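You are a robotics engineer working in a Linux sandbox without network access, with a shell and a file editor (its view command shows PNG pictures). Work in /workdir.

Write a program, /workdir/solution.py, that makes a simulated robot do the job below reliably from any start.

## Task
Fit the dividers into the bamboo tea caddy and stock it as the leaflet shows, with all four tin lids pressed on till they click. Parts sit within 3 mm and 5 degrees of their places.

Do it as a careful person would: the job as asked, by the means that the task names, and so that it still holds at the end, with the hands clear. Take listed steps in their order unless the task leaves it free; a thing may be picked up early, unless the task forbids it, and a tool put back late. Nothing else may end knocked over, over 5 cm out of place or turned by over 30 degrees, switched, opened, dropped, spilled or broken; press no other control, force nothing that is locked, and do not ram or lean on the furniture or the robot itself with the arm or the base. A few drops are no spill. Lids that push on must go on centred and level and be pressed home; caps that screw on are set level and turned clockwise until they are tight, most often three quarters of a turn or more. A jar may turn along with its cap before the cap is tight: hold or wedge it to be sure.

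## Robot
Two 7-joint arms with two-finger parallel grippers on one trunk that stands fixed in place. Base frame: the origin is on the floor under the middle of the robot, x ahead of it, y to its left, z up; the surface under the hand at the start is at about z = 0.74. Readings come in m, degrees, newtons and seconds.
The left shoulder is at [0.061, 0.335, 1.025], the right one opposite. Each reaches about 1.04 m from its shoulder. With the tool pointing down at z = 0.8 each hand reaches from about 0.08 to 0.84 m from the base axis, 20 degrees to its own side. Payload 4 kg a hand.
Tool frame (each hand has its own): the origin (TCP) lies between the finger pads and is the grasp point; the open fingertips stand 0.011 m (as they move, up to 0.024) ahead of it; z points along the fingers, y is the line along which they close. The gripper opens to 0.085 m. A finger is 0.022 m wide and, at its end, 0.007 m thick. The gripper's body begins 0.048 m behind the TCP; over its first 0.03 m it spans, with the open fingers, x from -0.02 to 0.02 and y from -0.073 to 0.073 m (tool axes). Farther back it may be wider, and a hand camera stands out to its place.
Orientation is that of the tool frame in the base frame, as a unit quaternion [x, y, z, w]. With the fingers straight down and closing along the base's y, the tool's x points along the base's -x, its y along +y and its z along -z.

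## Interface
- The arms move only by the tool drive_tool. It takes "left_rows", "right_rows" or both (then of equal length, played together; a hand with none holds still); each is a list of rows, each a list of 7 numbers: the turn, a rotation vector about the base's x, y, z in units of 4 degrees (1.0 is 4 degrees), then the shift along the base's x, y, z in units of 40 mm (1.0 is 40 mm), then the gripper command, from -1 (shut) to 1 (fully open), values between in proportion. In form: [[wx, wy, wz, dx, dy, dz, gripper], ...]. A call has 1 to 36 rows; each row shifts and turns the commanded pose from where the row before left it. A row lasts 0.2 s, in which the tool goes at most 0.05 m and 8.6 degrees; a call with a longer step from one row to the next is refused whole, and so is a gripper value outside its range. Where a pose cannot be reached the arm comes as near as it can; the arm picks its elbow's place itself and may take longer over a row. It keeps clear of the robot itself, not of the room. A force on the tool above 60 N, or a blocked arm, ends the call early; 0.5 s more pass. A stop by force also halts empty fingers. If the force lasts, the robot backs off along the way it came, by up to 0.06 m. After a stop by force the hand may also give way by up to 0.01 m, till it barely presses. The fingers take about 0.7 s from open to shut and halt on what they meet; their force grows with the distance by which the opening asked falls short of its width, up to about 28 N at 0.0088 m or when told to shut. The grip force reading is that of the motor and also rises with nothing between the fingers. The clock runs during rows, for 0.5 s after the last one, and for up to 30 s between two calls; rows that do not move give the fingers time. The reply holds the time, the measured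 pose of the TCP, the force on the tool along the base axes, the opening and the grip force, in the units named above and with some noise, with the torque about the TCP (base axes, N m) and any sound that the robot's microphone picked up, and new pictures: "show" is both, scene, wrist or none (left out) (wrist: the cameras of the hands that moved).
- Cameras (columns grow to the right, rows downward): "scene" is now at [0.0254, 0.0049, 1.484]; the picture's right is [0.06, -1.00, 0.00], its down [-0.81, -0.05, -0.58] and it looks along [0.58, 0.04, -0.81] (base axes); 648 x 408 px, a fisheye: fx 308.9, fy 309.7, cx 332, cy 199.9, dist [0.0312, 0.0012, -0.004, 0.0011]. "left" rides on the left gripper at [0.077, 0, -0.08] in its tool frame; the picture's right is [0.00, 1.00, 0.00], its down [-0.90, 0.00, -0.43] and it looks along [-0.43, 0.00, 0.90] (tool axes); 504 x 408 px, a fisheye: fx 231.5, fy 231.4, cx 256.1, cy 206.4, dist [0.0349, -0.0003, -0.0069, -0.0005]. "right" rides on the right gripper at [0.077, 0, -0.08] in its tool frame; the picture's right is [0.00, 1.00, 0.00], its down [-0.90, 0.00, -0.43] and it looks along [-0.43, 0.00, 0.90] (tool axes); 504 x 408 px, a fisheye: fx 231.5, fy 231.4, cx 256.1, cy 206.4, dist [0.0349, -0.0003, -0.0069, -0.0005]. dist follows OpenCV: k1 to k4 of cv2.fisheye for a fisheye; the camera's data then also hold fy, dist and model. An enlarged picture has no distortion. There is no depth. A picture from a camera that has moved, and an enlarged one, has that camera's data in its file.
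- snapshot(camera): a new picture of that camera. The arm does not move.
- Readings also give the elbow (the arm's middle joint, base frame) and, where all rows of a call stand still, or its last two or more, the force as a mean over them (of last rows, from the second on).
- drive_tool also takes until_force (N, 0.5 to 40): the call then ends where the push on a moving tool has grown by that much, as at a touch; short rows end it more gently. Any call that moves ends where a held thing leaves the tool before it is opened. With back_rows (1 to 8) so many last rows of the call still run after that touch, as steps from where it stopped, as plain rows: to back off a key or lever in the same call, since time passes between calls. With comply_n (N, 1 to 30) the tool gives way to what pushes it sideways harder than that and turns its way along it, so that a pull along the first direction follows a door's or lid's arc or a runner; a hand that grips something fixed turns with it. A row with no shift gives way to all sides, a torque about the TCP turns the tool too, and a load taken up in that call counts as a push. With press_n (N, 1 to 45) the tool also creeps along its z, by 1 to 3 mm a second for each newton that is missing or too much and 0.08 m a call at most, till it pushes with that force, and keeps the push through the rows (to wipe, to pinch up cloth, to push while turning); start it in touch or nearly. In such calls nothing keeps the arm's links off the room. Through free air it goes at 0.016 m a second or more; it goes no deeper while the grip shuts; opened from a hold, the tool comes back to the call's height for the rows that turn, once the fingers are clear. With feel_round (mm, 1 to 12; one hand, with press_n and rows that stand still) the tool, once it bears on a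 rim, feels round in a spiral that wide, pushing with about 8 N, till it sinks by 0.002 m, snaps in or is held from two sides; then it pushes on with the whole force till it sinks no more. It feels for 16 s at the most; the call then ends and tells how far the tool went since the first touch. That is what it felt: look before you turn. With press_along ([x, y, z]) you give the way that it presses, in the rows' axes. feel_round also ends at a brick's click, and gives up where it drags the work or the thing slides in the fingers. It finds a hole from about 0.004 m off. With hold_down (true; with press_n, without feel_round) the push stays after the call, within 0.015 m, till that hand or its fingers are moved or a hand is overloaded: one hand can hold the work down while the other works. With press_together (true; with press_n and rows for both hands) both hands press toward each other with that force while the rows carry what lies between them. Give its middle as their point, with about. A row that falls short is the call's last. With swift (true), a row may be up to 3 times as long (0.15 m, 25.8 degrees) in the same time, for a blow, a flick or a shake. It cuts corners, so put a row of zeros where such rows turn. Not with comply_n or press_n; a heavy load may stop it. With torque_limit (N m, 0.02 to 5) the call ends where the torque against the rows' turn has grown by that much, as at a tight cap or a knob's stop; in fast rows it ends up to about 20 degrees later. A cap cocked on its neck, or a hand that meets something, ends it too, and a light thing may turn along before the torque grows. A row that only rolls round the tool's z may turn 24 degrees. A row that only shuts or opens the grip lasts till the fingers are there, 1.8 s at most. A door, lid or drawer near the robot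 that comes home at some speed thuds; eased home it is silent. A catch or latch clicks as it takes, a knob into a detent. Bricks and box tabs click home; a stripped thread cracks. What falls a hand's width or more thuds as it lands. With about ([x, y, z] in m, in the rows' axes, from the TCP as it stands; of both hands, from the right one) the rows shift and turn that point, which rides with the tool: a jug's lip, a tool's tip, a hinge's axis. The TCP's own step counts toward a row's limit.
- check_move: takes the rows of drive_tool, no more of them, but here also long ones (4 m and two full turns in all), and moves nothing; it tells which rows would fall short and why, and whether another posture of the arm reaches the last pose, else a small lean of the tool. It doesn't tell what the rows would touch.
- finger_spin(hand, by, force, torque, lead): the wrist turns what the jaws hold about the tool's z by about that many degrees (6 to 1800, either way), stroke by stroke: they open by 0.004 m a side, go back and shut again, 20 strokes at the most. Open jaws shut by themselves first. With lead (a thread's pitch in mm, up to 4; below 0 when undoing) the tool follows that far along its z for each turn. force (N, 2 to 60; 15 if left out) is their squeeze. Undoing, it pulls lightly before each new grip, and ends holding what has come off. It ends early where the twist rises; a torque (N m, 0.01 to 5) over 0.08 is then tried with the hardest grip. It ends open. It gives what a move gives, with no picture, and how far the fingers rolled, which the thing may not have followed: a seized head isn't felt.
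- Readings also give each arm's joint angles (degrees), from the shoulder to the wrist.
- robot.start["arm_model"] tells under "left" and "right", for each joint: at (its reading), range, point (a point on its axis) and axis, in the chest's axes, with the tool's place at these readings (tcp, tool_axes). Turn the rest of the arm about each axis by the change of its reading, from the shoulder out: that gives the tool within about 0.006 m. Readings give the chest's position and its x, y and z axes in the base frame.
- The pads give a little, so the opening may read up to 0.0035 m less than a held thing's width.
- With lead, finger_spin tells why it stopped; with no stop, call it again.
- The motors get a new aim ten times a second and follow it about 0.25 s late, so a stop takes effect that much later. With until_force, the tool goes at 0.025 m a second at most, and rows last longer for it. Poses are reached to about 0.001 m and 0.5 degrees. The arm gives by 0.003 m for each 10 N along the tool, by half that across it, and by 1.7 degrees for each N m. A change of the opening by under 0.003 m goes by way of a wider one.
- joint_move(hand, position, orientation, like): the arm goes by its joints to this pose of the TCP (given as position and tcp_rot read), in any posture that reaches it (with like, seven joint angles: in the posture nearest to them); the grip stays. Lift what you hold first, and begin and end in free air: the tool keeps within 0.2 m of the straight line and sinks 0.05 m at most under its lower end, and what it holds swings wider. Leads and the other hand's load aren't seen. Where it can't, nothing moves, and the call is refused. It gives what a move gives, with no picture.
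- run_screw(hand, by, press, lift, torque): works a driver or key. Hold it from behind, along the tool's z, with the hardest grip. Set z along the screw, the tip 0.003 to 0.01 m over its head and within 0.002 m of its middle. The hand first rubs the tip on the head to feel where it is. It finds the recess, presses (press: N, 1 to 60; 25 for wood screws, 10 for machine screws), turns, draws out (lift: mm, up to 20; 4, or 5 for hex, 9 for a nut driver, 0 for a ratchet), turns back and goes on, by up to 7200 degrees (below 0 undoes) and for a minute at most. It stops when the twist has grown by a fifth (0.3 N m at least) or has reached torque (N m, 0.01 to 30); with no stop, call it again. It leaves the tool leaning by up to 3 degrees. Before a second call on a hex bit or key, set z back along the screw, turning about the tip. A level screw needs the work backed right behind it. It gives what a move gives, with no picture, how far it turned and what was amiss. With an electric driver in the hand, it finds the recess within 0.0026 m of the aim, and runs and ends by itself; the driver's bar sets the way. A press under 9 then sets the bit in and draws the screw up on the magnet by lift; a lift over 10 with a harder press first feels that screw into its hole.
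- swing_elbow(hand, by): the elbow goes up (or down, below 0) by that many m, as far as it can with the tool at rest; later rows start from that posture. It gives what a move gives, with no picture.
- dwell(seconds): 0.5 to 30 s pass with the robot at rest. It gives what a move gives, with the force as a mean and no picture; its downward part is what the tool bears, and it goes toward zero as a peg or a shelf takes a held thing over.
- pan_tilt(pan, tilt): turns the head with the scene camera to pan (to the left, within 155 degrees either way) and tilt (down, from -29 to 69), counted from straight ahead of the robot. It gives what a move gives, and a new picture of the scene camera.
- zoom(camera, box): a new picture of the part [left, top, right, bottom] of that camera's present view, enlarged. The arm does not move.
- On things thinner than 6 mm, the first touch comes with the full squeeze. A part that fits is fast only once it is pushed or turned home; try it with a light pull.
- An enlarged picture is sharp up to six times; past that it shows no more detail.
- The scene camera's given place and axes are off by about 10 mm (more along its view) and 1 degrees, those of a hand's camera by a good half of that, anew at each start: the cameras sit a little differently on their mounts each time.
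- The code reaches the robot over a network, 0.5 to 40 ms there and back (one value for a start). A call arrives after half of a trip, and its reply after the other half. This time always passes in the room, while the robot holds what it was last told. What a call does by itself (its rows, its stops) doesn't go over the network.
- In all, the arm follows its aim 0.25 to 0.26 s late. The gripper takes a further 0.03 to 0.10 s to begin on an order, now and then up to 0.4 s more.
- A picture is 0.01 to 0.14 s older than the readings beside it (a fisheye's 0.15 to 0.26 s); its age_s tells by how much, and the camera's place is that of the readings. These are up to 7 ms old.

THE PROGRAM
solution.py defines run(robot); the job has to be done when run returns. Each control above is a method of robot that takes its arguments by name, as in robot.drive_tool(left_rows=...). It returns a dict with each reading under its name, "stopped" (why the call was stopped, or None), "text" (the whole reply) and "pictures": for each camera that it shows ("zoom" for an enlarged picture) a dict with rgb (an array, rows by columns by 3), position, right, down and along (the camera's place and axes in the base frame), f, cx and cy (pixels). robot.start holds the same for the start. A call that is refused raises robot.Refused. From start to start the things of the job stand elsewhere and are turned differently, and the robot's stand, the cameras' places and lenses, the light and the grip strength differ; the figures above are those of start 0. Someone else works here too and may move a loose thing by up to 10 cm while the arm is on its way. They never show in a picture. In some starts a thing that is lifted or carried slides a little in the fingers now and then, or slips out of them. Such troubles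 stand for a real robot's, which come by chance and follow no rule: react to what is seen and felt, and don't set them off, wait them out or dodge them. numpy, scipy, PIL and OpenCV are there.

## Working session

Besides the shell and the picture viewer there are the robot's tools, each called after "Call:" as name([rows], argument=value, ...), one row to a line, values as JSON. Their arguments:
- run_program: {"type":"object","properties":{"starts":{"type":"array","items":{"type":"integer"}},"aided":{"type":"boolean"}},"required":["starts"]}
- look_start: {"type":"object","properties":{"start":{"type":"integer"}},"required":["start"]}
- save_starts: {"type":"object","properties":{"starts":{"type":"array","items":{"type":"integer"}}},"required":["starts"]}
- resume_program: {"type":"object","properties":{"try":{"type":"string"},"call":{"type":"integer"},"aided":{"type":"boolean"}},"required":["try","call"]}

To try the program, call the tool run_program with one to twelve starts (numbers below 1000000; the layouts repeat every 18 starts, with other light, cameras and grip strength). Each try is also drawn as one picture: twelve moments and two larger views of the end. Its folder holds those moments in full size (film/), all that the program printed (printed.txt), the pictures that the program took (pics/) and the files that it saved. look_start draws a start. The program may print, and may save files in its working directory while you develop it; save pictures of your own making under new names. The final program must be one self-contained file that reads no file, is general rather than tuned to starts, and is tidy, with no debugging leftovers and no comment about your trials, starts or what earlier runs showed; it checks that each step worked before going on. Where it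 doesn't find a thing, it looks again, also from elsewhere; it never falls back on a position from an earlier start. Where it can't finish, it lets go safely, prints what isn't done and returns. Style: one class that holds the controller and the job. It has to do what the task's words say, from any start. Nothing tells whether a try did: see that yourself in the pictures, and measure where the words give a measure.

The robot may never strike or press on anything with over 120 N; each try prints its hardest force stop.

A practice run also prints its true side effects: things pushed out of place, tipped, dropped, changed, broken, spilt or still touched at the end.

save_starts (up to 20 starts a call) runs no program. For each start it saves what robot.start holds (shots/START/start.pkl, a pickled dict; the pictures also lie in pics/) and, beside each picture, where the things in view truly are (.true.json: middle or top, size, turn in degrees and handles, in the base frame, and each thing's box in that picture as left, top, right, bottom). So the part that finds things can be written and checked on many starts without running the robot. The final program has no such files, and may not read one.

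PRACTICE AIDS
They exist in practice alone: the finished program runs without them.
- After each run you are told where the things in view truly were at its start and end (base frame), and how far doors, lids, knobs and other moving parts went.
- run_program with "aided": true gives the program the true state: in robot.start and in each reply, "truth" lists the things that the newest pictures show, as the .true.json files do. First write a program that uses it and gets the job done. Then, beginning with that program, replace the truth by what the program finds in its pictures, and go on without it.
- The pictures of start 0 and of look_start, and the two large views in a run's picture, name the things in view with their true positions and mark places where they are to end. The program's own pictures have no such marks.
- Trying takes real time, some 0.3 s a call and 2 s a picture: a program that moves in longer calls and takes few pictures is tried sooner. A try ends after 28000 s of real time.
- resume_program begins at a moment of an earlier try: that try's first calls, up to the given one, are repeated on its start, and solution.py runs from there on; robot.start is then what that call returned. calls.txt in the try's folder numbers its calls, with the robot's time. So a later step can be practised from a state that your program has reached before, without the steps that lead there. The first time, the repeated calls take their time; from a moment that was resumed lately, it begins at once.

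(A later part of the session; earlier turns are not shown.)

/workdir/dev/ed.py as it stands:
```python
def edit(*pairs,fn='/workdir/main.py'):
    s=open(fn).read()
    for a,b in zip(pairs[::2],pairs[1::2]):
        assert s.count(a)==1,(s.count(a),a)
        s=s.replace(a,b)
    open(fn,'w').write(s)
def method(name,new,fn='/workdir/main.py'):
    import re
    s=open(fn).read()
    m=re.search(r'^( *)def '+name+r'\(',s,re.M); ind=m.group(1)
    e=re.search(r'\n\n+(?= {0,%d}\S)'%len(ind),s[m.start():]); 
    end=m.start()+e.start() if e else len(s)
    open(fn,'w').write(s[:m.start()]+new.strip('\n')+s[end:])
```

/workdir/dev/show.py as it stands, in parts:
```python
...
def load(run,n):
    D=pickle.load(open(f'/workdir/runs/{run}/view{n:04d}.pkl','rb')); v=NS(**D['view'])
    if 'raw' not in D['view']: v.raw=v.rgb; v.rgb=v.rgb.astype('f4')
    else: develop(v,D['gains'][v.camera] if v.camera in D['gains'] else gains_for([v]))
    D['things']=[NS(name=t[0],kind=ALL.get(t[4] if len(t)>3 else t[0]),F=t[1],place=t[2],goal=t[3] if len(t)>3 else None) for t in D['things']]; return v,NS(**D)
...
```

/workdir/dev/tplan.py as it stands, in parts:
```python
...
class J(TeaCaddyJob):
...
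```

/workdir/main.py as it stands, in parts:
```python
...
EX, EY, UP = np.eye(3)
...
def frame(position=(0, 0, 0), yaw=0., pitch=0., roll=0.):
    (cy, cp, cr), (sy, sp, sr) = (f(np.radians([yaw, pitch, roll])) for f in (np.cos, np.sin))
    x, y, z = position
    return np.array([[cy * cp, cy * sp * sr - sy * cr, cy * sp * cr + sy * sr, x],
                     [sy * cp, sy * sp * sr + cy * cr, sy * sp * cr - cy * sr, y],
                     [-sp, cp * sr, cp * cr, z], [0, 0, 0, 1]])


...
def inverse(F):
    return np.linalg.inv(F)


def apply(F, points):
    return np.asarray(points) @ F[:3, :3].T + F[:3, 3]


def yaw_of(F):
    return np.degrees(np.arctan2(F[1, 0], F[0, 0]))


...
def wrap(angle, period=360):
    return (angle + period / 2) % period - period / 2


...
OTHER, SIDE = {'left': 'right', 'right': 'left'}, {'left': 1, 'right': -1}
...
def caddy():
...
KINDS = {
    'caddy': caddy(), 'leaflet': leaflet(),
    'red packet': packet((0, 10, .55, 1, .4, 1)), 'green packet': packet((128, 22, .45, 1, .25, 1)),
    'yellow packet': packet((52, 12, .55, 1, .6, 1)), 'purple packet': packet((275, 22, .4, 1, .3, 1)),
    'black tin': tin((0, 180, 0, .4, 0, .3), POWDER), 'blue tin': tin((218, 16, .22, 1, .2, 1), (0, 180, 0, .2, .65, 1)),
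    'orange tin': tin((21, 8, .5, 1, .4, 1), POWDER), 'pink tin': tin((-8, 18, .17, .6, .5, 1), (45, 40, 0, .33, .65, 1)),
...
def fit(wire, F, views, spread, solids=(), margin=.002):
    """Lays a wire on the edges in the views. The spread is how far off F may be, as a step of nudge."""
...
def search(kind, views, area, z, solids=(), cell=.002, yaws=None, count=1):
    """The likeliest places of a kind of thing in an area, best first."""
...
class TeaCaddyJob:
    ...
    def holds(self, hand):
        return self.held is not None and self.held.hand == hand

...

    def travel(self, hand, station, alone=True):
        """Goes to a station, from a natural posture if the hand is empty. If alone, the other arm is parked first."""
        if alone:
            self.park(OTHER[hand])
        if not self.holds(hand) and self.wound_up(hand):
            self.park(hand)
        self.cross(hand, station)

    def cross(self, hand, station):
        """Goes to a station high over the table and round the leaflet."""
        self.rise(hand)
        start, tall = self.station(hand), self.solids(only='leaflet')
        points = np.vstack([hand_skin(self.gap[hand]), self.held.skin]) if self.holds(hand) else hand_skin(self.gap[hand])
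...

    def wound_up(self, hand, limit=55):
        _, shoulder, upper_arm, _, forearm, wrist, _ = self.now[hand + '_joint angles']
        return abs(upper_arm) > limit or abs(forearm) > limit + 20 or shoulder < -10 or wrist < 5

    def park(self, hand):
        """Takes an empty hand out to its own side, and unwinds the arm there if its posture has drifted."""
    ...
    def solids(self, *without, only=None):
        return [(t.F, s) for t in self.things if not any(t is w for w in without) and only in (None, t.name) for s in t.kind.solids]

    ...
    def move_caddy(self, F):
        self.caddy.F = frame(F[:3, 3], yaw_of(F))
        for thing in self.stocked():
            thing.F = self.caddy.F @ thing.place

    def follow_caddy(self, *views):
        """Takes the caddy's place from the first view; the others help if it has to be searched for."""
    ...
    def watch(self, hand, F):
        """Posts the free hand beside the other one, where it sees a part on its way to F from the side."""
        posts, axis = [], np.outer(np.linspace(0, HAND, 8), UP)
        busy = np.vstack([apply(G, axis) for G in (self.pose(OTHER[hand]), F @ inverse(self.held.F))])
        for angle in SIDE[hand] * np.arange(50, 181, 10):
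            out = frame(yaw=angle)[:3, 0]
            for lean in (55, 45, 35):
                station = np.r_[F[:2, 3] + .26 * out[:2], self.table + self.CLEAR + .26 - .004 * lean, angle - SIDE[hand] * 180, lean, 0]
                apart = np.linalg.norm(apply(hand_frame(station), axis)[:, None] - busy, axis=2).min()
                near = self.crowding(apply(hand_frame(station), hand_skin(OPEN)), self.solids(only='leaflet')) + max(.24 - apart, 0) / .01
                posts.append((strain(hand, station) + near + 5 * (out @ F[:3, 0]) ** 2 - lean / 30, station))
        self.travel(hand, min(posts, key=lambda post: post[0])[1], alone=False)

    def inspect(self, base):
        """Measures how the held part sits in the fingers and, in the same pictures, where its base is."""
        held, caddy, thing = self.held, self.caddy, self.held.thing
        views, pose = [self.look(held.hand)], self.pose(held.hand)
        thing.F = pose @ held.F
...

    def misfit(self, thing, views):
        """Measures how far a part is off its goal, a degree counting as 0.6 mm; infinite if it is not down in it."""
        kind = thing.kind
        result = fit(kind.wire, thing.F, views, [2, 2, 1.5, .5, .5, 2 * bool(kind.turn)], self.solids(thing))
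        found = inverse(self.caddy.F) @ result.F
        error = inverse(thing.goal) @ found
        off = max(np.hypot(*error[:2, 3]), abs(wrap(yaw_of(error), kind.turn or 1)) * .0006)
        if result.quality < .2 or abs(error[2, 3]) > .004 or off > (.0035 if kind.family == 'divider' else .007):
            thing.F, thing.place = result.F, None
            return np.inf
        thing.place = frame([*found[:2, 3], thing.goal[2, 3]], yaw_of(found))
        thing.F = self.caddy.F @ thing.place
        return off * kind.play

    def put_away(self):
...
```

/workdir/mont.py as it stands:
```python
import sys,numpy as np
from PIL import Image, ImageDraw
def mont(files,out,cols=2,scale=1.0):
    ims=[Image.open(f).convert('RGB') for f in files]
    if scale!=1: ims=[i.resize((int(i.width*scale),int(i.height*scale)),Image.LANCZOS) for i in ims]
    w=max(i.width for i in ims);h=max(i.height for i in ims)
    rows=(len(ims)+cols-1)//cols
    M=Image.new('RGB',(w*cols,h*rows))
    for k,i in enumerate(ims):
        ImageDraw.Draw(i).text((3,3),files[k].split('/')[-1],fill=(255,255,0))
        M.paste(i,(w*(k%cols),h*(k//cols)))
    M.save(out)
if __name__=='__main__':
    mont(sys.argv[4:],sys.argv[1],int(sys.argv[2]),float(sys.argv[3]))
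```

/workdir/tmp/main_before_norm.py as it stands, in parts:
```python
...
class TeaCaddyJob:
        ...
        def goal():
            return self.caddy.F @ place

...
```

```bash
cd /workdir/dev; cat > treview.py <<'E'
from show import *
import main as M, re, glob, os
from tplan import J
def caddy_true(T):
    S=np.array([u['centre'][:2] for u in T if 'short' in u['name']]); L=[u['centre'][:2] for u in T if 'long' in u['name']]
    c=[u for u in T if 'caddy' in u['name']][0]; mid=np.vstack([S,L]).mean(0)
    d=np.linalg.svd(S-S.mean(0))[2][0]; y=np.degrees(np.arctan2(d[1],d[0])); y=c['yaw']+wrap(y-c['yaw'],180)
    return frame([*mid,.74],(y*2+c['yaw'])/3)
R={}
for d in sorted(glob.glob('/workdir/runs/02[3-9]_start*')):
    run=os.path.basename(d); txt=open(d+'/dev.txt').read()
    if '== review' not in txt: continue
    ns=[int(n) for n in re.findall(r'look #(\d+)',txt.split('== review')[-1])][:5]
    L=[load(run,n) for n in ns]; V=[v for v,_ in L]; D=L[-1][1]; T=max((d.truth for _,d in L),key=len)
    if not T: continue
    j=J(NS(start={})); j.things=D.things; j.table=D.table; j.caddy=c=j.things[0]
    j.follow_caddy(*V[::-1]); j.move_caddy(fit(c.kind.wire,c.F,V,[1.5,1.5,.7,.1,.1,.5],j.solids(c)).F)
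    C=caddy_true(T)
    import copy
    V2=[]
    for v in V:
        w=copy.copy(v); w.F=c.F@inverse(fit(c.kind.wire,c.F,[v],[1.5,1.5,1,.3,.3,.5],j.solids(c)).F)@v.F; V2.append(w)
    for t in j.things:
        if t.goal is None or t.kind.family=='divider': continue
        u=[u for u in T if t.name.split()[0] in u['name']][0]; tr=apply(inverse(C),u['centre'])[:2]
        for name,VV,sp,h in (('now',V,[2,2,1.5,.5,.5],0),('mid',V,[2,2,1.5,.5,.5],.5),('top',V,[2,2,1.5,.5,.5],1),('level',V,[2,2,1.5,0,0],0),('level/reg',V2,[2,2,1.5,0,0],0),('mid/reg',V2,[2,2,1.5,.5,.5],.5)):
            F=fit(t.kind.wire,t.F,VV,sp+[2*bool(t.kind.turn)],j.solids(t)).F
            R.setdefault((t.kind.family,name),[]).append((apply(inverse(c.F)@F,[0,0,h*t.kind.height])[:2]-tr)*1e3)
        R.setdefault((t.kind.family,'TRUE'),[]).append((tr-t.goal[:2,3])*1e3)
for k,e in R.items(): e=np.array(e); n=np.hypot(*e.T); print(k,len(e),'mean',e.mean(0).round(2),'rms',np.sqrt((n**2).mean()).round(2),'max',n.max().round(2))
E
python treview.py
```

```text
('packet', 'now') 24 mean [0.14 0.37] rms 0.98 max 1.74
('packet', 'mid') 24 mean [0.08 0.38] rms 0.78 max 1.8
('packet', 'top') 24 mean [0.02 0.39] rms 0.78 max 1.88
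('packet', 'level') 24 mean [0.03 0.37] rms 0.77 max 1.85
('packet', 'level/reg') 24 mean [0.06 0.39] rms 0.8 max 1.86
('packet', 'mid/reg') 24 mean [0.1  0.36] rms 0.79 max 1.82
('packet', 'TRUE') 24 mean [-0.15 -0.31] rms 1.0 max 1.75
('tin', 'now') 24 mean [-0.09  0.4 ] rms 0.79 max 1.6
('tin', 'mid') 24 mean [-0.06  0.33] rms 0.74 max 1.41
('tin', 'top') 24 mean [-0.02  0.26] rms 0.78 max 1.37
('tin', 'level') 24 mean [-0.03  0.28] rms 0.76 max 1.3
('tin', 'level/reg') 24 mean [-0.02  0.3 ] rms 0.75 max 1.29
('tin', 'mid/reg') 24 mean [-0.06  0.35] rms 0.71 max 1.29
('tin', 'TRUE') 24 mean [-0.14 -0.61] rms 1.16 max 2.28
('pot', 'now') 6 mean [2.06 0.9 ] rms 2.36 max 3.19
('pot', 'mid') 6 mean [1.85 0.85] rms 2.19 max 2.95
('pot', 'top') 6 mean [1.64 0.81] rms 2.07 max 2.72
('pot', 'level') 6 mean [1.79 0.83] rms 2.17 max 2.92
('pot', 'level/reg') 6 mean [1.91 0.85] rms 2.31 max 3.13
('pot', 'mid/reg') 6 mean [1.92 0.87] rms 2.29 max 3.1
('pot', 'TRUE') 6 mean [-0.39 -0.63] rms 1.24 max 2.24
```

```bash
cd /workdir/dev; python - <<'E'
from ed import *
method('misfit','''    def misfit(self, thing, views):
        """Measures how far a part's middle is off its goal, a degree counting as 0.6 mm; infinite if it is not down in it."""
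        kind = thing.kind
        result = fit(kind.wire, thing.F, views, [2, 2, 1.5, .5, .5, 2 * bool(kind.turn)], self.solids(thing))
        found = inverse(self.caddy.F) @ result.F
        place = frame([*apply(found, kind.height / 2 * UP)[:2], thing.goal[2, 3]], yaw_of(found))
        error = inverse(thing.goal) @ place
        off = max(np.hypot(*error[:2, 3]), abs(wrap(yaw_of(error), kind.turn or 1)) * .0006)
        if result.quality < .2 or abs((found - place)[2, 3]) > .004 or off > (.0035 if kind.family == 'divider' else .007):
            thing.F, thing.place = result.F, None
            return np.inf
        thing.F, thing.place = self.caddy.F @ place, place
        return off * kind.play
''')
method('travel','''    def travel(self, hand, station, alone=True):
        """Goes to a station, in a natural posture if the hand is empty. If alone, the other arm is parked first."""
        if alone:
            self.park(OTHER[hand])
        if not self.holds(hand) and self.wound_up(hand, 55):
            self.park(hand)
        direct = hand not in self.parked
        self.cross(hand, station)
        if direct and not self.holds(hand) and self.wound_up(hand, 80):
            self.park(hand)
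            self.cross(hand, station)
''')
edit("def wound_up(self, hand, limit=55):","def wound_up(self, hand, limit):",
"""        self.travel(hand, min(posts, key=lambda post: post[0])[1], alone=False)
""","""        try:
            self.travel(hand, min(posts, key=lambda post: post[0])[1], alone=False)
        except RuntimeError:        # short of its post, the hand still sees enough
            if self.now['stopped'] or not self.held:
                raise
""")
E
cd ..; grep -h "look #" runs/023_start*/dev.txt | grep land | python -c "
import sys,re,numpy as np
J=np.array([[int(x) for x in re.search(r'j \[(.*)\]',l).group(1).split()] for l in sys.stdin])
print(len(J)); 
for i in range(7): print(i+1,np.percentile(J[:,i],[0,1,5,50,95,99,100]))
print((J[:,5]<5).sum(),(J[:,1]<-10).sum(),(abs(J[:,2])>80).sum(),(abs(J[:,4])>100).sum())"
```

```text
808
1 [-93. -77. -60.   9.  48.  58.  69.]
2 [-55. -14.   7.  47.  68.  74.  81.]
3 [-137.   -110.    -62.65  -24.     14.65   23.     42.  ]
4 [ 20.  22.  31.  73. 120. 124. 132.]
5 [-118.    -46.    -40.      8.     46.65   62.     82.  ]
6 [-79.    21.    34.    62.    87.    93.93 101.  ]
7 [-119.  -112.   -78.3    5.   117.   136.   148. ]
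4 12 17 2
```

Call:
run_program(starts=[200,201,203,204,206,210], aided=true)

```text
start 200: the program ran to its end; ended at 1154 s after 560 calls; force stops 0; side effects: none; picture: runs/024_start200/film.png
truly, at the start (base frame, m): bamboo tea caddy middle [0.698, 0.031, 0.762], turned -86.0 degrees; long divider middle [0.631, 0.471, 0.766], turned -1.0 degrees; short divider middle [0.63, 0.433, 0.766], turned -91.0 degrees; short divider middle [0.63, 0.395, 0.766], turned -91.0 degrees; short divider middle [0.63, 0.357, 0.766], turned -91.0 degrees; black coffee tin middle [0.681, -0.397, 0.775], turned -90.0 degrees; blue sugar tin middle [0.605, -0.486, 0.771], turned -152.0 degrees; orange cocoa tin middle [0.848, -0.253, 0.771], turned -82.0 degrees; pink whitener tin middle [0.496, -0.282, 0.775], turned 117.0 degrees; red tea packet middle [0.509, -0.085, 0.797], turned -109.0 degrees; green tea packet middle [0.778, -0.491, 0.797], turned 73.0 degrees; yellow tea packet middle [0.619, 0.3, 0.801], turned 148.0 degrees; purple tea packet middle [0.723, -0.219, 0.801], turned -90.0 degrees; stirrer pot middle [0.56, 0.156, 0.789], turned 14.0 degrees; tin lid middle [0.474, 0.002, 0.752], turned -108.0 degrees; tin lid middle [0.478, 0.107, 0.752], turned 12.0 degrees
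truly, at the end (base frame, m): bamboo tea caddy middle [0.7, 0.031, 0.762], turned -86.0 degrees; long divider middle [0.698, 0.059, 0.77], turned -86.0 degrees; short divider middle [0.693, 0.128, 0.77], turned -86.0 degrees; short divider middle [0.698, 0.059, 0.77], turned -86.0 degrees; short divider middle [0.703, -0.01, 0.77], turned -86.0 degrees; black coffee tin middle [0.657, 0.16, 0.779], turned -26.0 degrees; blue sugar tin middle [0.662, 0.09, 0.779], turned -73.0 degrees; orange cocoa tin middle [0.666, 0.022, 0.779], turned -18.0 degrees; pink whitener tin middle [0.67, -0.047, 0.779], turned 165.0 degrees; red tea packet middle [0.727, 0.165, 0.805], turned -86.0 degrees; green tea packet middle [0.73, 0.096, 0.805], turned 4.0 degrees; yellow tea packet middle [0.736, 0.027, 0.805], turned -176.0 degrees; purple tea packet middle [0.74, -0.041, 0.805], turned 4.0 degrees; stirrer pot middle [0.709, -0.114, 0.797], turned 31.0 degrees; tin lid middle [0.662, 0.09, 0.816], turned -29.0 degrees; tin lid middle [0.67, -0.047, 0.816], turned -29.0 degrees

start 201: the program ran to its end; ended at 1067 s after 528 calls; force stops 0; side effects: none; picture: runs/024_start201/film.png
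truly, at the start (base frame, m): bamboo tea caddy middle [0.627, 0.152, 0.762], turned -90.0 degrees; long divider middle [0.578, 0.581, 0.766], turned -3.0 degrees; short divider middle [0.576, 0.543, 0.766], turned -93.0 degrees; short divider middle [0.574, 0.505, 0.766], turned -93.0 degrees; short divider middle [0.573, 0.467, 0.766], turned -93.0 degrees; black coffee tin middle [0.624, -0.381, 0.771], turned 60.0 degrees; blue sugar tin middle [0.485, 0.154, 0.771], turned -45.0 degrees; orange cocoa tin middle [0.532, -0.226, 0.775], turned 92.0 degrees; pink whitener tin middle [0.532, -0.382, 0.771], turned -173.0 degrees; red tea packet middle [0.691, -0.189, 0.801], turned 94.0 degrees; green tea packet middle [0.579, -0.089, 0.801], turned 75.0 degrees; yellow tea packet middle [0.687, 0.395, 0.801], turned -93.0 degrees; purple tea packet middle [0.909, -0.124, 0.797], turned -172.0 degrees; stirrer pot middle [0.553, 0.429, 0.793], turned 164.0 degrees; tin lid middle [0.756, -0.364, 0.752], turned 42.0 degrees; tin lid middle [0.454, 0.037, 0.752], turned -168.0 degrees
truly, at the end (base frame, m): bamboo tea caddy middle [0.629, 0.152, 0.762], turned -90.0 degrees; long divider middle [0.629, 0.18, 0.77], turned -90.0 degrees; short divider middle [0.629, 0.249, 0.77], turned -90.0 degrees; short divider middle [0.629, 0.18, 0.77], turned -90.0 degrees; short divider middle [0.629, 0.111, 0.77], turned -90.0 degrees; black coffee tin middle [0.595, 0.283, 0.779], turned 121.0 degrees; blue sugar tin middle [0.594, 0.215, 0.779], turned -89.0 degrees; orange cocoa tin middle [0.595, 0.144, 0.779], turned 150.0 degrees; pink whitener tin middle [0.593, 0.078, 0.779], turned -97.0 degrees; red tea packet middle [0.664, 0.284, 0.805], turned 0.0 degrees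; green tea packet middle [0.663, 0.215, 0.805], turned 0.0 degrees; yellow tea packet middle [0.663, 0.146, 0.805], turned -180.0 degrees; purple tea packet middle [0.664, 0.077, 0.805], turned -90.0 degrees; stirrer pot middle [0.628, 0.006, 0.797], turned 59.0 degrees; tin lid middle [0.595, 0.144, 0.816], turned 86.0 degrees; tin lid middle [0.594, 0.215, 0.816], turned -151.0 degrees

start 203: the program ran to its end; ended at 1058 s after 506 calls; force stops 0; side effects: none; picture: runs/024_start203/film.png
truly, at the start (base frame, m): bamboo tea caddy middle [0.531, -0.005, 0.762], turned -2.0 degrees; long divider middle [0.518, 0.451, 0.766], turned 1.0 degrees; short divider middle [0.519, 0.413, 0.766], turned -89.0 degrees; short divider middle [0.52, 0.375, 0.766], turned -89.0 degrees; short divider middle [0.521, 0.337, 0.766], turned -89.0 degrees; black coffee tin middle [0.385, -0.137, 0.771], turned -16.0 degrees; blue sugar tin middle [0.676, -0.148, 0.771], turned -6.0 degrees; orange cocoa tin middle [0.573, -0.139, 0.771], turned 76.0 degrees; pink whitener tin middle [0.409, -0.388, 0.775], turned 40.0 degrees; red tea packet middle [0.509, -0.354, 0.801], turned -9.0 degrees; green tea packet middle [0.749, -0.306, 0.797], turned -139.0 degrees; yellow tea packet middle [0.599, 0.269, 0.801], turned -160.0 degrees; purple tea packet middle [0.621, -0.266, 0.801], turned 85.0 degrees; stirrer pot middle [0.797, 0.312, 0.789], turned -165.0 degrees; tin lid middle [0.604, -0.489, 0.752], turned 72.0 degrees; tin lid middle [0.408, -0.237, 0.755], turned -90.0 degrees
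truly, at the end (base frame, m): bamboo tea caddy middle [0.532, -0.005, 0.762], turned -2.0 degrees; long divider middle [0.503, -0.005, 0.77], turned -2.0 degrees; short divider middle [0.434, -0.002, 0.77], turned 178.0 degrees; short divider middle [0.572, -0.007, 0.77], turned 178.0 degrees; short divider middle [0.503, -0.005, 0.77], turned 178.0 degrees; black coffee tin middle [0.399, -0.035, 0.779], turned 26.0 degrees; blue sugar tin middle [0.468, -0.038, 0.779], turned -7.0 degrees; orange cocoa tin middle [0.535, -0.04, 0.779], turned 59.0 degrees; pink whitener tin middle [0.604, -0.042, 0.779], turned 69.0 degrees; red tea packet middle [0.4, 0.033, 0.805], turned 88.0 degrees; green tea packet middle [0.47, 0.032, 0.805], turned 178.0 degrees; yellow tea packet middle [0.539, 0.029, 0.805], turned 178.0 degrees; purple tea packet middle [0.608, 0.027, 0.805], turned 88.0 degrees; stirrer pot middle [0.676, -0.009, 0.797], turned -168.0 degrees; tin lid middle [0.535, -0.04, 0.816], turned 115.0 degrees; tin lid middle [0.604, -0.042, 0.816], turned -76.0 degrees

start 204: the program ran to its end; ended at 1058 s after 521 calls; force stops 0; side effects: none; picture: runs/024_start204/film.png
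truly, at the start (base frame, m): bamboo tea caddy middle [0.501, 0.108, 0.762], turned 123.0 degrees; long divider middle [0.525, 0.538, 0.766], turned 0.0 degrees; short divider middle [0.525, 0.5, 0.766], turned -90.0 degrees; short divider middle [0.525, 0.462, 0.766], turned -90.0 degrees; short divider middle [0.525, 0.424, 0.766], turned -90.0 degrees; black coffee tin middle [0.572, -0.416, 0.771], turned -101.0 degrees; blue sugar tin middle [0.536, -0.176, 0.775], turned -82.0 degrees; orange cocoa tin middle [0.506, -0.285, 0.775], turned 164.0 degrees; pink whitener tin middle [0.408, -0.303, 0.775], turned -90.0 degrees; red tea packet middle [0.637, -0.177, 0.801], turned -107.0 degrees; green tea packet middle [0.719, -0.426, 0.797], turned -89.0 degrees; yellow tea packet middle [0.641, 0.435, 0.801], turned -180.0 degrees; purple tea packet middle [0.804, -0.321, 0.797], turned 149.0 degrees; stirrer pot middle [0.507, 0.35, 0.793], turned -124.0 degrees; tin lid middle [0.408, -0.22, 0.755], turned -90.0 degrees; tin lid middle [0.408, -0.137, 0.755], turned -90.0 degrees
truly, at the end (base frame, m): bamboo tea caddy middle [0.503, 0.109, 0.762], turned 123.0 degrees; long divider middle [0.518, 0.085, 0.77], turned -57.0 degrees; short divider middle [0.556, 0.027, 0.77], turned -57.0 degrees; short divider middle [0.519, 0.085, 0.77], turned -57.0 degrees; short divider middle [0.481, 0.143, 0.77], turned -57.0 degrees; black coffee tin middle [0.603, 0.016, 0.779], turned -53.0 degrees; blue sugar tin middle [0.565, 0.075, 0.779], turned 11.0 degrees; orange cocoa tin middle [0.529, 0.132, 0.779], turned -88.0 degrees; pink whitener tin middle [0.491, 0.191, 0.779], turned 18.0 degrees; red tea packet middle [0.545, -0.02, 0.805], turned -58.0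 degrees; green tea packet middle [0.508, 0.037, 0.805], turned 33.0 degrees; yellow tea packet middle [0.471, 0.095, 0.805], turned 123.0 degrees; purple tea packet middle [0.434, 0.154, 0.805], turned -58.0 degrees; stirrer pot middle [0.425, 0.231, 0.797], turned 179.0 degrees; tin lid middle [0.565, 0.075, 0.816], turned -57.0 degrees; tin lid middle [0.603, 0.016, 0.816], turned -88.0 degrees

start 206: the program ran to its end; ended at 1038 s after 503 calls; force stops 0; side effects: none; picture: runs/024_start206/film.png
truly, at the start (base frame, m): bamboo tea caddy middle [0.622, 0.108, 0.762], turned -86.0 degrees; long divider middle [0.57, 0.55, 0.766], turned -1.0 degrees; short divider middle [0.57, 0.512, 0.766], turned -91.0 degrees; short divider middle [0.569, 0.474, 0.766], turned -91.0 degrees; short divider middle [0.568, 0.436, 0.766], turned -91.0 degrees; black coffee tin middle [0.579, -0.164, 0.775], turned -122.0 degrees; blue sugar tin middle [0.541, -0.409, 0.771], turned -55.0 degrees; orange cocoa tin middle [0.463, -0.13, 0.775], turned 0.0 degrees; pink whitener tin middle [0.538, -0.311, 0.775], turned -3.0 degrees; red tea packet middle [0.422, -0.027, 0.797], turned 171.0 degrees; green tea packet middle [0.627, -0.291, 0.801], turned 35.0 degrees; yellow tea packet middle [0.685, 0.367, 0.801], turned -91.0 degrees; purple tea packet middle [0.676, -0.16, 0.801], turned -145.0 degrees; stirrer pot middle [0.53, 0.357, 0.793], turned -37.0 degrees; tin lid middle [0.458, -0.22, 0.755], turned -90.0 degrees; tin lid middle [0.454, 0.072, 0.752], turned -75.0 degrees
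truly, at the end (base frame, m): bamboo tea caddy middle [0.624, 0.108, 0.762], turned -86.0 degrees; long divider middle [0.622, 0.137, 0.77], turned -86.0 degrees; short divider middle [0.617, 0.206, 0.77], turned -86.0 degrees; short divider middle [0.622, 0.137, 0.77], turned -86.0 degrees; short divider middle [0.627, 0.068, 0.77], turned -86.0 degrees; black coffee tin middle [0.58, 0.237, 0.779], turned -118.0 degrees; blue sugar tin middle [0.584, 0.168, 0.779], turned 39.0 degrees; orange cocoa tin middle [0.59, 0.1, 0.779], turned -25.0 degrees; pink whitener tin middle [0.594, 0.032, 0.779], turned 76.0 degrees; red tea packet middle [0.649, 0.243, 0.805], turned -175.0 degrees; green tea packet middle [0.654, 0.174, 0.805], turned 4.0 degrees; yellow tea packet middle [0.659, 0.106, 0.805], turned -176.0 degrees; purple tea packet middle [0.664, 0.037, 0.805], turned -86.0 degrees; stirrer pot middle [0.635, -0.036, 0.797], turned -122.0 degrees; tin lid middle [0.594, 0.032, 0.816], turned -71.0 degrees; tin lid middle [0.584, 0.168, 0.816], turned -25.0 degrees

start 210: the program ran to its end; ended at 1123 s after 555 calls; force stops 0; side effects: none; picture: runs/024_start210/film.png
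truly, at the start (base frame, m): bamboo tea caddy middle [0.637, 0.009, 0.762], turned -87.0 degrees; long divider middle [0.568, 0.431, 0.766], turned 1.0 degrees; short divider middle [0.569, 0.393, 0.766], turned -89.0 degrees; short divider middle [0.57, 0.355, 0.766], turned -89.0 degrees; short divider middle [0.571, 0.317, 0.766], turned -89.0 degrees; black coffee tin middle [0.545, -0.403, 0.775], turned -90.0 degrees; blue sugar tin middle [0.841, -0.324, 0.771], turned 88.0 degrees; orange cocoa tin middle [0.531, -0.263, 0.775], turned 115.0 degrees; pink whitener tin middle [0.463, -0.366, 0.775], turned -48.0 degrees; red tea packet middle [0.66, -0.262, 0.801], turned -119.0 degrees; green tea packet middle [0.695, -0.407, 0.801], turned -5.0 degrees; yellow tea packet middle [0.643, 0.26, 0.801], turned 120.0 degrees; purple tea packet middle [0.828, -0.474, 0.797], turned 16.0 degrees; stirrer pot middle [0.509, 0.031, 0.789], turned 166.0 degrees; tin lid middle [0.493, -0.521, 0.752], turned -76.0 degrees; tin lid middle [0.49, -0.144, 0.752], turned -14.0 degrees
truly, at the end (base frame, m): bamboo tea caddy middle [0.639, 0.009, 0.762], turned -87.0 degrees; long divider middle [0.638, 0.037, 0.77], turned -87.0 degrees; short divider middle [0.635, 0.106, 0.77], turned -87.0 degrees; short divider middle [0.638, 0.037, 0.77], turned -87.0 degrees; short divider middle [0.642, -0.032, 0.77], turned -87.0 degrees; black coffee tin middle [0.598, 0.14, 0.779], turned -26.0 degrees; blue sugar tin middle [0.602, 0.071, 0.779], turned 151.0 degrees; orange cocoa tin middle [0.605, 0.001, 0.779], turned 178.0 degrees; pink whitener tin middle [0.609, -0.068, 0.779], turned 30.0 degrees; red tea packet middle [0.668, 0.143, 0.805], turned -87.0 degrees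; green tea packet middle [0.671, 0.074, 0.805], turned 93.0 degrees; yellow tea packet middle [0.675, 0.005, 0.805], turned 4.0 degrees; purple tea packet middle [0.679, -0.064, 0.805], turned 93.0 degrees; stirrer pot middle [0.648, -0.137, 0.797], turned -160.0 degrees; tin lid middle [0.605, 0.001, 0.816], turned -19.0 degrees; tin lid middle [0.598, 0.14, 0.816], turned 8.0 degrees
Trying again: the black tin slipped out of the fingers.
```

```bash
cd /workdir; ls runs/024_start210 | grep -v "view\|state"; for s in 200 201 203 204 206 210; do echo "######## $s"; grep -E '!!|LOST|FOUND|Error|via|meeting|reach|FINAL|^END|ASIDE' runs/024_start$s/dev.txt | cut -c1-260; grep -c snap runs/024_start$s/dev.txt; done; grep -ho "'heard': '[^']*'" runs/02[34]_start*/dev.txt | sort | uniq -c; cd dev; python treview.py | grep "mid'\|TRUE"
```

```text
calls.txt
dev.txt
film
film.png
pics
printed.txt
solution.py
######## 200
  pick yellow packet left cost 0.4 room 0.02 from [  0.619   0.3     0.851 -31.519   0.      0.   ] (0.0) to [0.476 0.188 0.847 3.724 0.    0.   ] (0.0) ASIDE
  pick green packet right cost 2.2 room 0.02 from [  0.777  -0.491   0.85  -17.035  10.      0.   ] (0.6) to [ 0.538  0.04   0.849  3.87  10.     0.   ] (0.0) ASIDE
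  FINAL bla[0.3 0.6] blu[1.5 0.7] ora[ 0.6 -0. ] pin[ 0.7 -0.9] red[0.2 1.8] gre[ 0.3 -0. ] yel[0.5 1.1] pur[-0.4  0.4] sti[-0.2 -1.1]
END t=1153.5 real 928 cpu 101
4
######## 201
  FINAL bla[1.  0.5] blu[ 0.  -0.5] ora[2.  0.5] pin[-1.  -1.5] red[0.  0.5] gre[ 0.  -0.5] yel[ 0.  -0.5] pur[0.  0.5] sti[ 0.5 -1. ]
END t=1067.2 real 858 cpu 96
4
######## 203
  FINAL bla[ 0.1 -0.1] blu[ 0.2 -0.7] ora[-1.8 -0.4] pin[-1.8  0. ] red[-1.2 -1.1] gre[-0.3  0.3] yel[-0.2 -0.3] pur[-0.2  0.1] sti[-1.4  1. ]
END t=1057.8 real 868 cpu 98
4
######## 204
  FINAL bla[-0.5  1.3] blu[0.7 1. ] ora[-0.9  0.2] pin[ 0.3 -0.1] red[0.9 0.5] gre[-0.1  0.5] yel[-0.3 -0. ] pur[ 0.3 -1.1] sti[-0.7 -1. ]
END t=1057.5 real 887 cpu 97
4
######## 206
  FINAL bla[ 0.2 -0.4] blu[ 0.4 -1.2] ora[-0.4  0. ] pin[-1.3 -0.7] red[-0.9 -0.1] gre[-0.7  0. ] yel[-1.6  0.3] pur[-1.4  0.4] sti[-1.1  0.9]
END t=1037.5 real 871 cpu 99
4
######## 210
  !! Trying again: the black tin slipped out of the fingers.
  LOST at [547.1 -403.0 862.3 | -15.0 -0.4 -0.4]
  LOST truth [('black coffee tin', [0.544, -0.397, 0.775], -92.0, 0)]
  FOUND True black tin [546.3 -396.6 742.8 | 0.0 -0.9 -0.6] TRUE-err [ 1.8  0.7 -1.2] yaw 0.0 tilt 0 [190, 192, 194, 196, 198] cpu 13
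  FINAL bla[-1.   0.4] blu[-0.9  0.8] ora[0.2 0.1] pin[0.3 0.5] red[-0.3  1.5] gre[-0.2  0.9] yel[-0.1  1.2] pur[-0.   1.6] sti[0.8 1.3]
END t=1122.8 real 921 cpu 111
4
     48 'heard': 'snap'
      1 'heard': 'thud'
('packet', 'mid') 48 mean [0.05 0.12] rms 0.72 max 1.8
('packet', 'TRUE') 48 mean [-0.22  0.01] rms 0.95 max 2.0
('tin', 'mid') 48 mean [-0.1   0.14] rms 0.75 max 1.72
('tin', 'TRUE') 48 mean [-0.11 -0.3 ] rms 1.13 max 2.28
('pot', 'mid') 12 mean [1.9 0.5] rms 2.23 max 3.34
('pot', 'TRUE') 12 mean [-0.4 -0.3] rms 1.29 max 2.24
```

```bash
cd /workdir; ls runs | head -20; ls runs/001*/pics runs/002*/pics | head -60; cat runs/024_start210/printed.txt; grep -B3 -A3 thud runs/02[34]_start*/dev.txt | cut -c1-250
```

```text
002_start0
003_start0
004_start0
005_start0
006_start0
007_start0
008_start0
008_start6
009_start6
010_start3
010_start6
011_start1
011_start11
011_start13
011_start14
011_start15
011_start16
011_start17
011_start2
011_start4
runs/002_start0/pics:
000_left.json
000_left.png
000_right.json
000_right.png
000_scene.json
000_scene.png
004_scene.json
004_scene.png
005_zoom.json
005_zoom.png
006_zoom.json
006_zoom.png
007_zoom.json
007_zoom.png
008_zoom.json
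008_zoom.png
009_zoom.json
009_zoom.png
010_zoom.json
010_zoom.png
011_zoom.json
011_zoom.png
012_zoom.json
012_zoom.png
013_zoom.json
013_zoom.png
Trying again: the black tin slipped out of the fingers.
runs/023_start119/dev.txt-      fit purple packet q=0.82 n=136 d=[-0.1 -0.0 0.2 | 0.2 0.0 0.0]
runs/023_start119/dev.txt-    closed {'right': ([-0.8, 1.6, 0.3], 0.0553, [5, 39, -9, 90, 7, 52, 33])}
runs/023_start119/dev.txt-  picked 0.0553 25.1 [-0.8, 1.6, 0.3]
runs/023_start119/dev.txt:     #450 t=904.8 drive_tool {} ([0.558, -0.2357, 0.9917], [0.1, 0.4, 0.7], 0.0488) stopped in row 10 (right hand): the held thing left the tool {'heard': 'thud'}
runs/023_start119/dev.txt-  !! Trying again: the purple packet slipped out of the fingers.
runs/023_start119/dev.txt-  LOST at [558.0 -235.9 884.7 | 49.2 -0.0 -0.1]
runs/023_start119/dev.txt-    look #451 scene ls: cannot access 'runs/001*/pics': No such file or directory
```

```bash
cd /workdir; python mont.py tmp/a.png 3 0.8 runs/002_start0/pics/00[5-9]_zoom.png runs/002_start0/pics/01[0-3]_zoom.png
```

```text
(no output)
```

View /workdir/tmp/a.png

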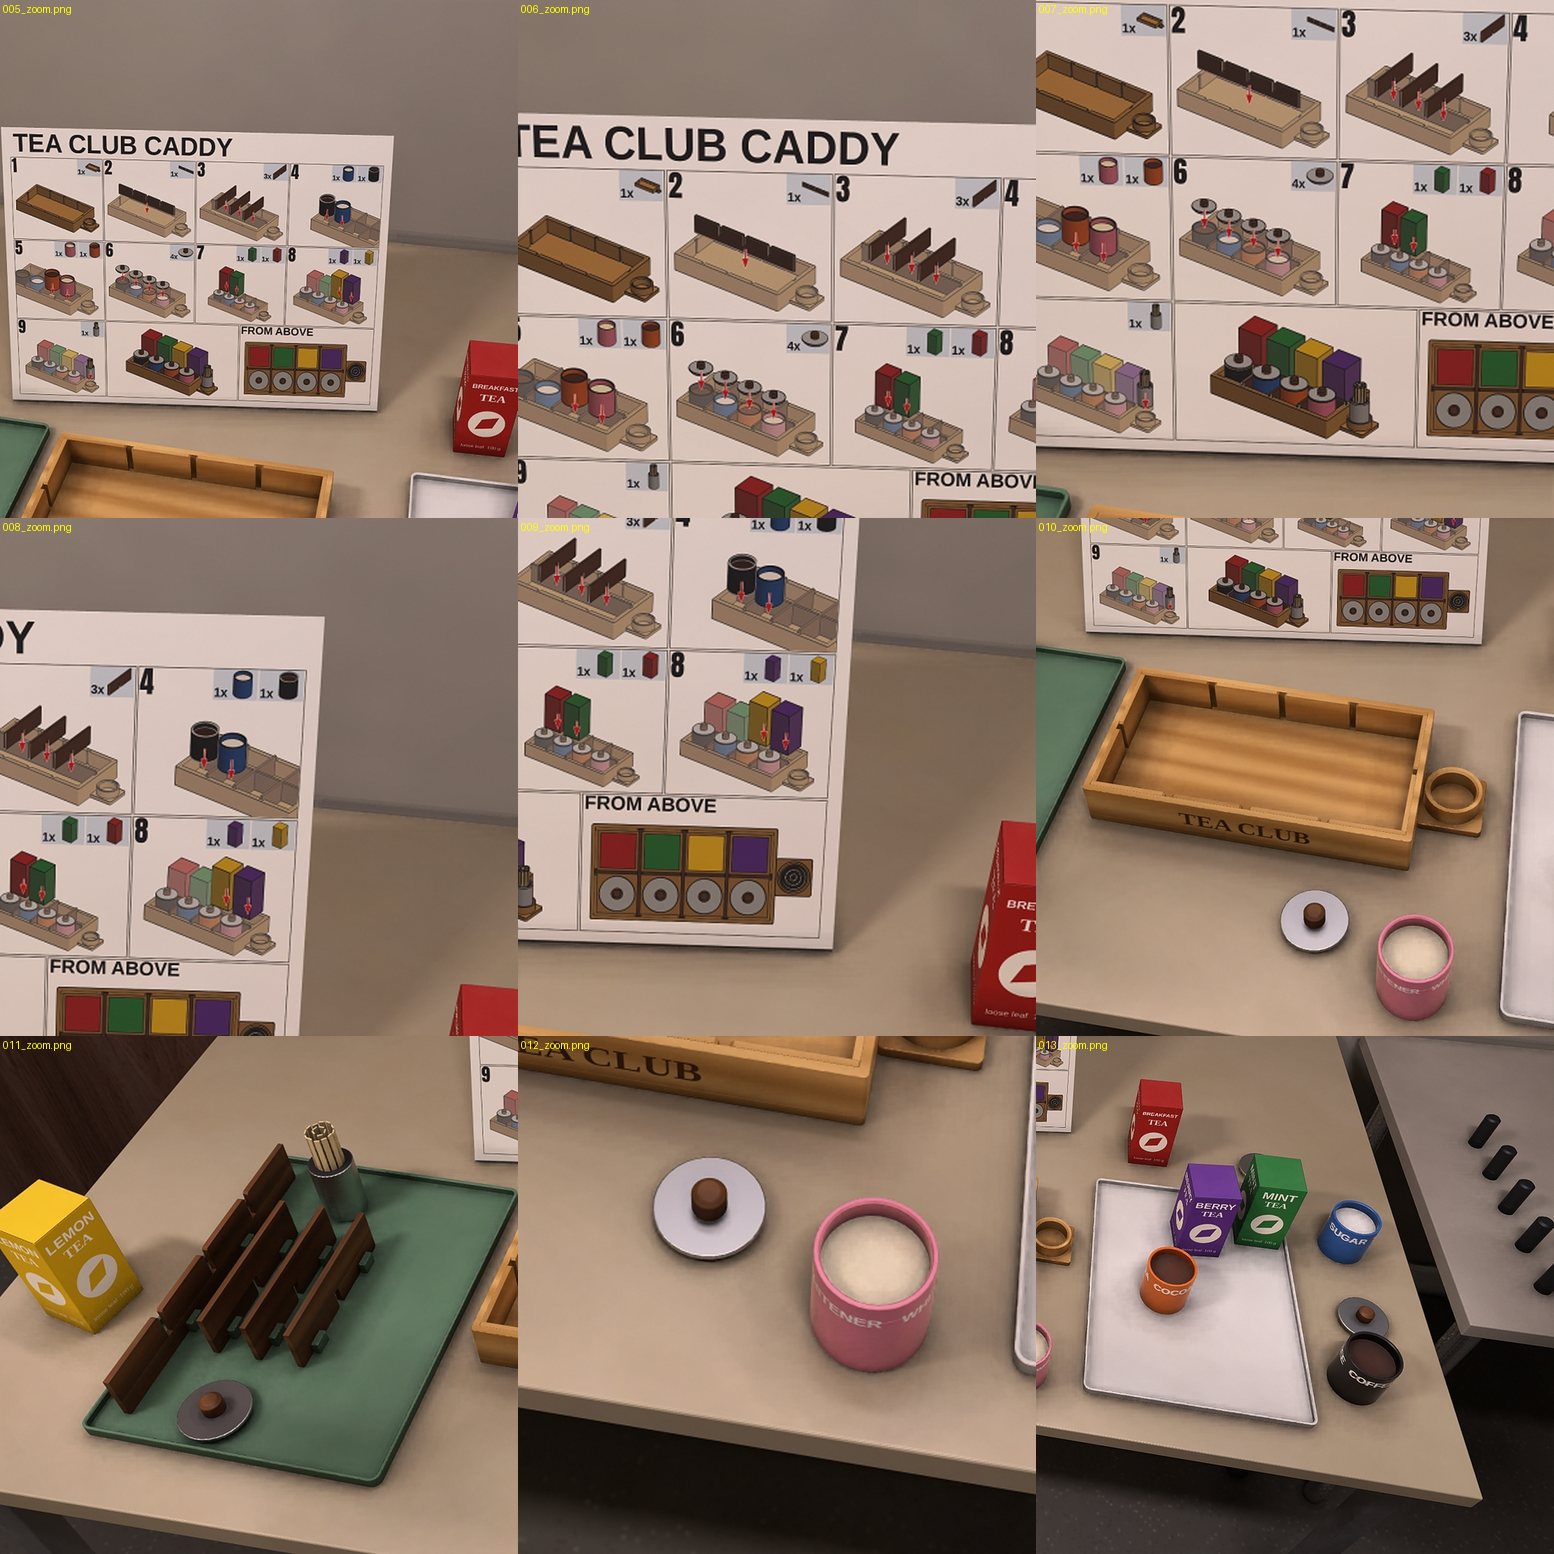

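```bash
cd /workdir; grep -H "slipped" runs/0*/printed.txt | cut -c1-140; grep -H "left the tool" runs/0*/dev.txt | cut -c1-220; grep -H "LOST" runs/01*/dev.txt | cut -c1-220; awk 'length>120' main.py | wc -l; python -m pyflakes main.py 2>&1 | head
```

```text
runs/015_start13/printed.txt:stirrer pot: the stirrer pot slipped out of the fingers
runs/015_start13/printed.txt:stirrer pot: the stirrer pot slipped out of the fingers
runs/016_start0/printed.txt:Trying again: the yellow packet slipped out of the fingers.
runs/016_start1/printed.txt:Trying again: the lid slipped out of the fingers.
runs/016_start1/printed.txt:Trying again: the lid slipped out of the fingers.
runs/016_start2/printed.txt:Trying again: the pink tin slipped out of the fingers.
runs/022_start5/printed.txt:Trying again: the black tin slipped out of the fingers.
runs/023_start119/printed.txt:Trying again: the purple packet slipped out of the fingers.
runs/024_start210/printed.txt:Trying again: the black tin slipped out of the fingers.
runs/013_start13/dev.txt:     #78 t=201.7 drive_tool {} ([0.5292, 0.3515, 0.8943], [-0.4, -1.2, 1.8], 0.0) stopped in row 8 (left hand): the held thing left the tool {'stopped in row 8 (left hand)': 'the held thing left 
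runs/013_start13/dev.txt:  RECOVER RuntimeError('the left hand was stopped on its way: stopped in row 8 (left hand): the held thing left the tool; the commanded pose is now the measured one')
runs/015_start13/dev.txt:     #682 t=1334.1 drive_tool {} ([0.4095, 0.1874, 0.9246], [0.4, -1.3, 1.3], 0.0305) stopped in row 9 (right hand): the held thing left the tool 
runs/015_start13/dev.txt:     #738 t=1441.6 drive_tool {} ([0.4109, 0.1883, 0.95], [0.1, 0.2, 0.2], 0.0303) stopped in row 17 (right hand): the held thing left the tool {'heard': 'thud'}
runs/016_start0/dev.txt:     #62 t=168.7 drive_tool {} ([0.4639, 0.2331, 0.9006], [-0.1, -0.1, -0.5], 0.0493) stopped in row 11 (left hand): the held thing left the tool {'heard': 'thud'}
runs/016_start1/dev.txt:     #311 t=630.1 drive_tool {} ([0.6695, 0.2457, 0.9195], [-1.0, -4.3, 0.3], 0.008) stopped in row 12 (left hand): the held thing left the tool {'heard': 'thud'}
runs/016_start2/dev.txt:     #255 t=535.6 drive_tool {} ([0.4956, -0.2819, 0.9114], [0.2, 0.9, 0.7], 0.0468) stopped in row 8 (right hand): the held thing left the tool 
runs/022_start5/dev.txt:     #130 t=330.6 drive_tool {} ([0.4445, -0.1205, 0.8996], [0.4, 0.3, 0.9], 0.0468) stopped in row 8 (left hand): the held thing left the tool 
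runs/023_start119/dev.txt:     #450 t=904.8 drive_tool {} ([0.558, -0.2357, 0.9917], [0.1, 0.4, 0.7], 0.0488) stopped in row 10 (right hand): the held thing left the tool {'heard': 'thud'}
runs/024_start210/dev.txt:     #187 t=403.1 drive_tool {} ([0.545, -0.402, 0.9313], [1.3, -0.2, 1.4], 0.0465) stopped in row 9 (right hand): the held thing left the tool 
62
python3.13: No module named pyflakes
```

```bash
cd /workdir/dev; cat > tleaf.py <<'E'
from show import *
import glob,os,re
for d in sorted(glob.glob('/workdir/runs/02[0-9]_start*')+glob.glob('/workdir/runs/017_start*')):
    run=os.path.basename(d); fs=sorted(glob.glob(d+'/view*.pkl'))
    if len(fs)<30: continue
    try:
        v,_=load(run,int(fs[0][-8:-4])); _,D=load(run,int(fs[29][-8:-4]))
    except Exception as e: print(run,e); continue
    L=[t for t in D.things if t.name=='leaflet']
    f,=search(KINDS['leaflet'],[v],(.4,-.7,1.3,.7),.74,cell=.006,yaws=np.arange(-30,31,2))
    print(run,v.camera,round(float(f.score),2),f.F[:2,3].round(3),round(yaw_of(f.F)),L and (((f.F-L[0].F)[:2,3]*1e3).round(),round(yaw_of(f.F)-yaw_of(L[0].F),1)))
E
python tleaf.py; grep -h "search leaflet" ../runs/02[34]*/dev.txt
```

```text
017_start10 scene 0.74 [0.88  0.146] 0 (array([37., 20.]), np.float64(1.4))
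017_start16 scene 0.62 [ 0.772 -0.064] 0 []
017_start18 scene 0.75 [0.814 0.206] 10 (array([12., -3.]), np.float64(2.7))
017_start9 scene 0.77 [0.694 0.002] 2 (array([ 8., -3.]), np.float64(0.4))
020_start117 scene 0.8 [0.73  0.014] 4 (array([45.,  9.]), np.float64(2.3))
020_start119 scene 0.85 [0.7   0.032] -8 (array([  6., -14.]), np.float64(-0.7))
021_start11 scene 0.79 [0.664 0.05 ] -6 (array([-29.,   7.]), np.float64(1.6))
021_start5 scene 0.71 [0.724 0.038] -6 (array([-14.,  19.]), np.float64(-2.9))
021_start9 scene 0.9 [ 0.694 -0.004] 2 (array([ 8., -9.]), np.float64(0.3))
022_start11 scene 0.79 [0.664 0.05 ] -6 (array([-30.,   6.]), np.float64(2.0))
022_start16 scene 0.68 [ 0.766 -0.106] 6 (array([-31.,  -7.]), np.float64(-1.4))
022_start5 scene 0.71 [0.724 0.038] -6 (array([-15.,  16.]), np.float64(-3.0))
022_start9 scene 0.9 [ 0.694 -0.004] 2 (array([ 9., -7.]), np.float64(0.7))
023_start0 scene 0.86 [0.814 0.218] 8 (array([11., 10.]), np.float64(0.6))
023_start112 scene 0.7 [0.814 0.098] -2 (array([-23.,  -7.]), np.float64(0.8))
023_start119 scene 0.85 [0.7   0.032] -8 (array([  6., -13.]), np.float64(-0.7))
023_start122 scene 0.78 [0.766 0.104] 0 (array([ 23., -15.]), np.float64(-0.6))
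023_start125 scene 0.8 [0.934 0.092] -4 (array([32., -0.]), np.float64(-0.9))
023_start16 scene 0.68 [ 0.766 -0.106] 6 (array([-30.,  -8.]), np.float64(-0.8))
024_start200 scene 0.84 [0.862 0.092] -6 (array([29.,  6.]), np.float64(-1.8))
024_start201 scene 0.84 [0.802 0.218] 4 (array([22., 17.]), np.float64(-1.1))
024_start203 scene 0.71 [0.73  0.038] -6 (array([-7., 18.]), np.float64(-2.8))
024_start204 scene 0.8 [0.73 0.11] 0 (array([-13.,  -0.]), np.float64(-0.0))
024_start206 scene 0.88 [0.796 0.08 ] -10 (array([-4., 17.]), np.float64(-0.4))
024_start210 scene 0.88 [0.808 0.002] -4 (array([14., 16.]), np.float64(0.3))
      search leaflet 0.83 [802.0 206.0 738.6 | 8.0 0.0 0.0] []
      search leaflet 0.84 [838.0 110.0 739.3 | -2.0 0.0 0.0] []
      search leaflet 0.84 [694.0 44.0 740.2 | -6.0 0.0 0.0] []
      search leaflet 0.73 [766.0 128.0 738.9 | 2.0 0.0 0.0] []
      search leaflet 0.73 [940.0 98.0 737.9 | -2.0 0.0 0.0] []
      search leaflet 0.87 [796.0 -100.0 739.3 | 8.0 0.0 0.0] []
      search leaflet 0.82 [832.0 86.0 740.4 | -4.0 0.0 0.0] []
      search leaflet 0.83 [778.0 194.0 739.6 | 6.0 0.0 0.0] []
      search leaflet 0.78 [736.0 20.0 740.0 | -2.0 0.0 0.0] []
      search leaflet 0.87 [742.0 110.0 739.9 | 0.0 0.0 0.0] []
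      search leaflet 0.87 [802.0 74.0 739.1 | -8.0 0.0 0.0] []
      search leaflet 0.82 [790.0 -10.0 741.2 | -4.0 0.0 0.0] []
```

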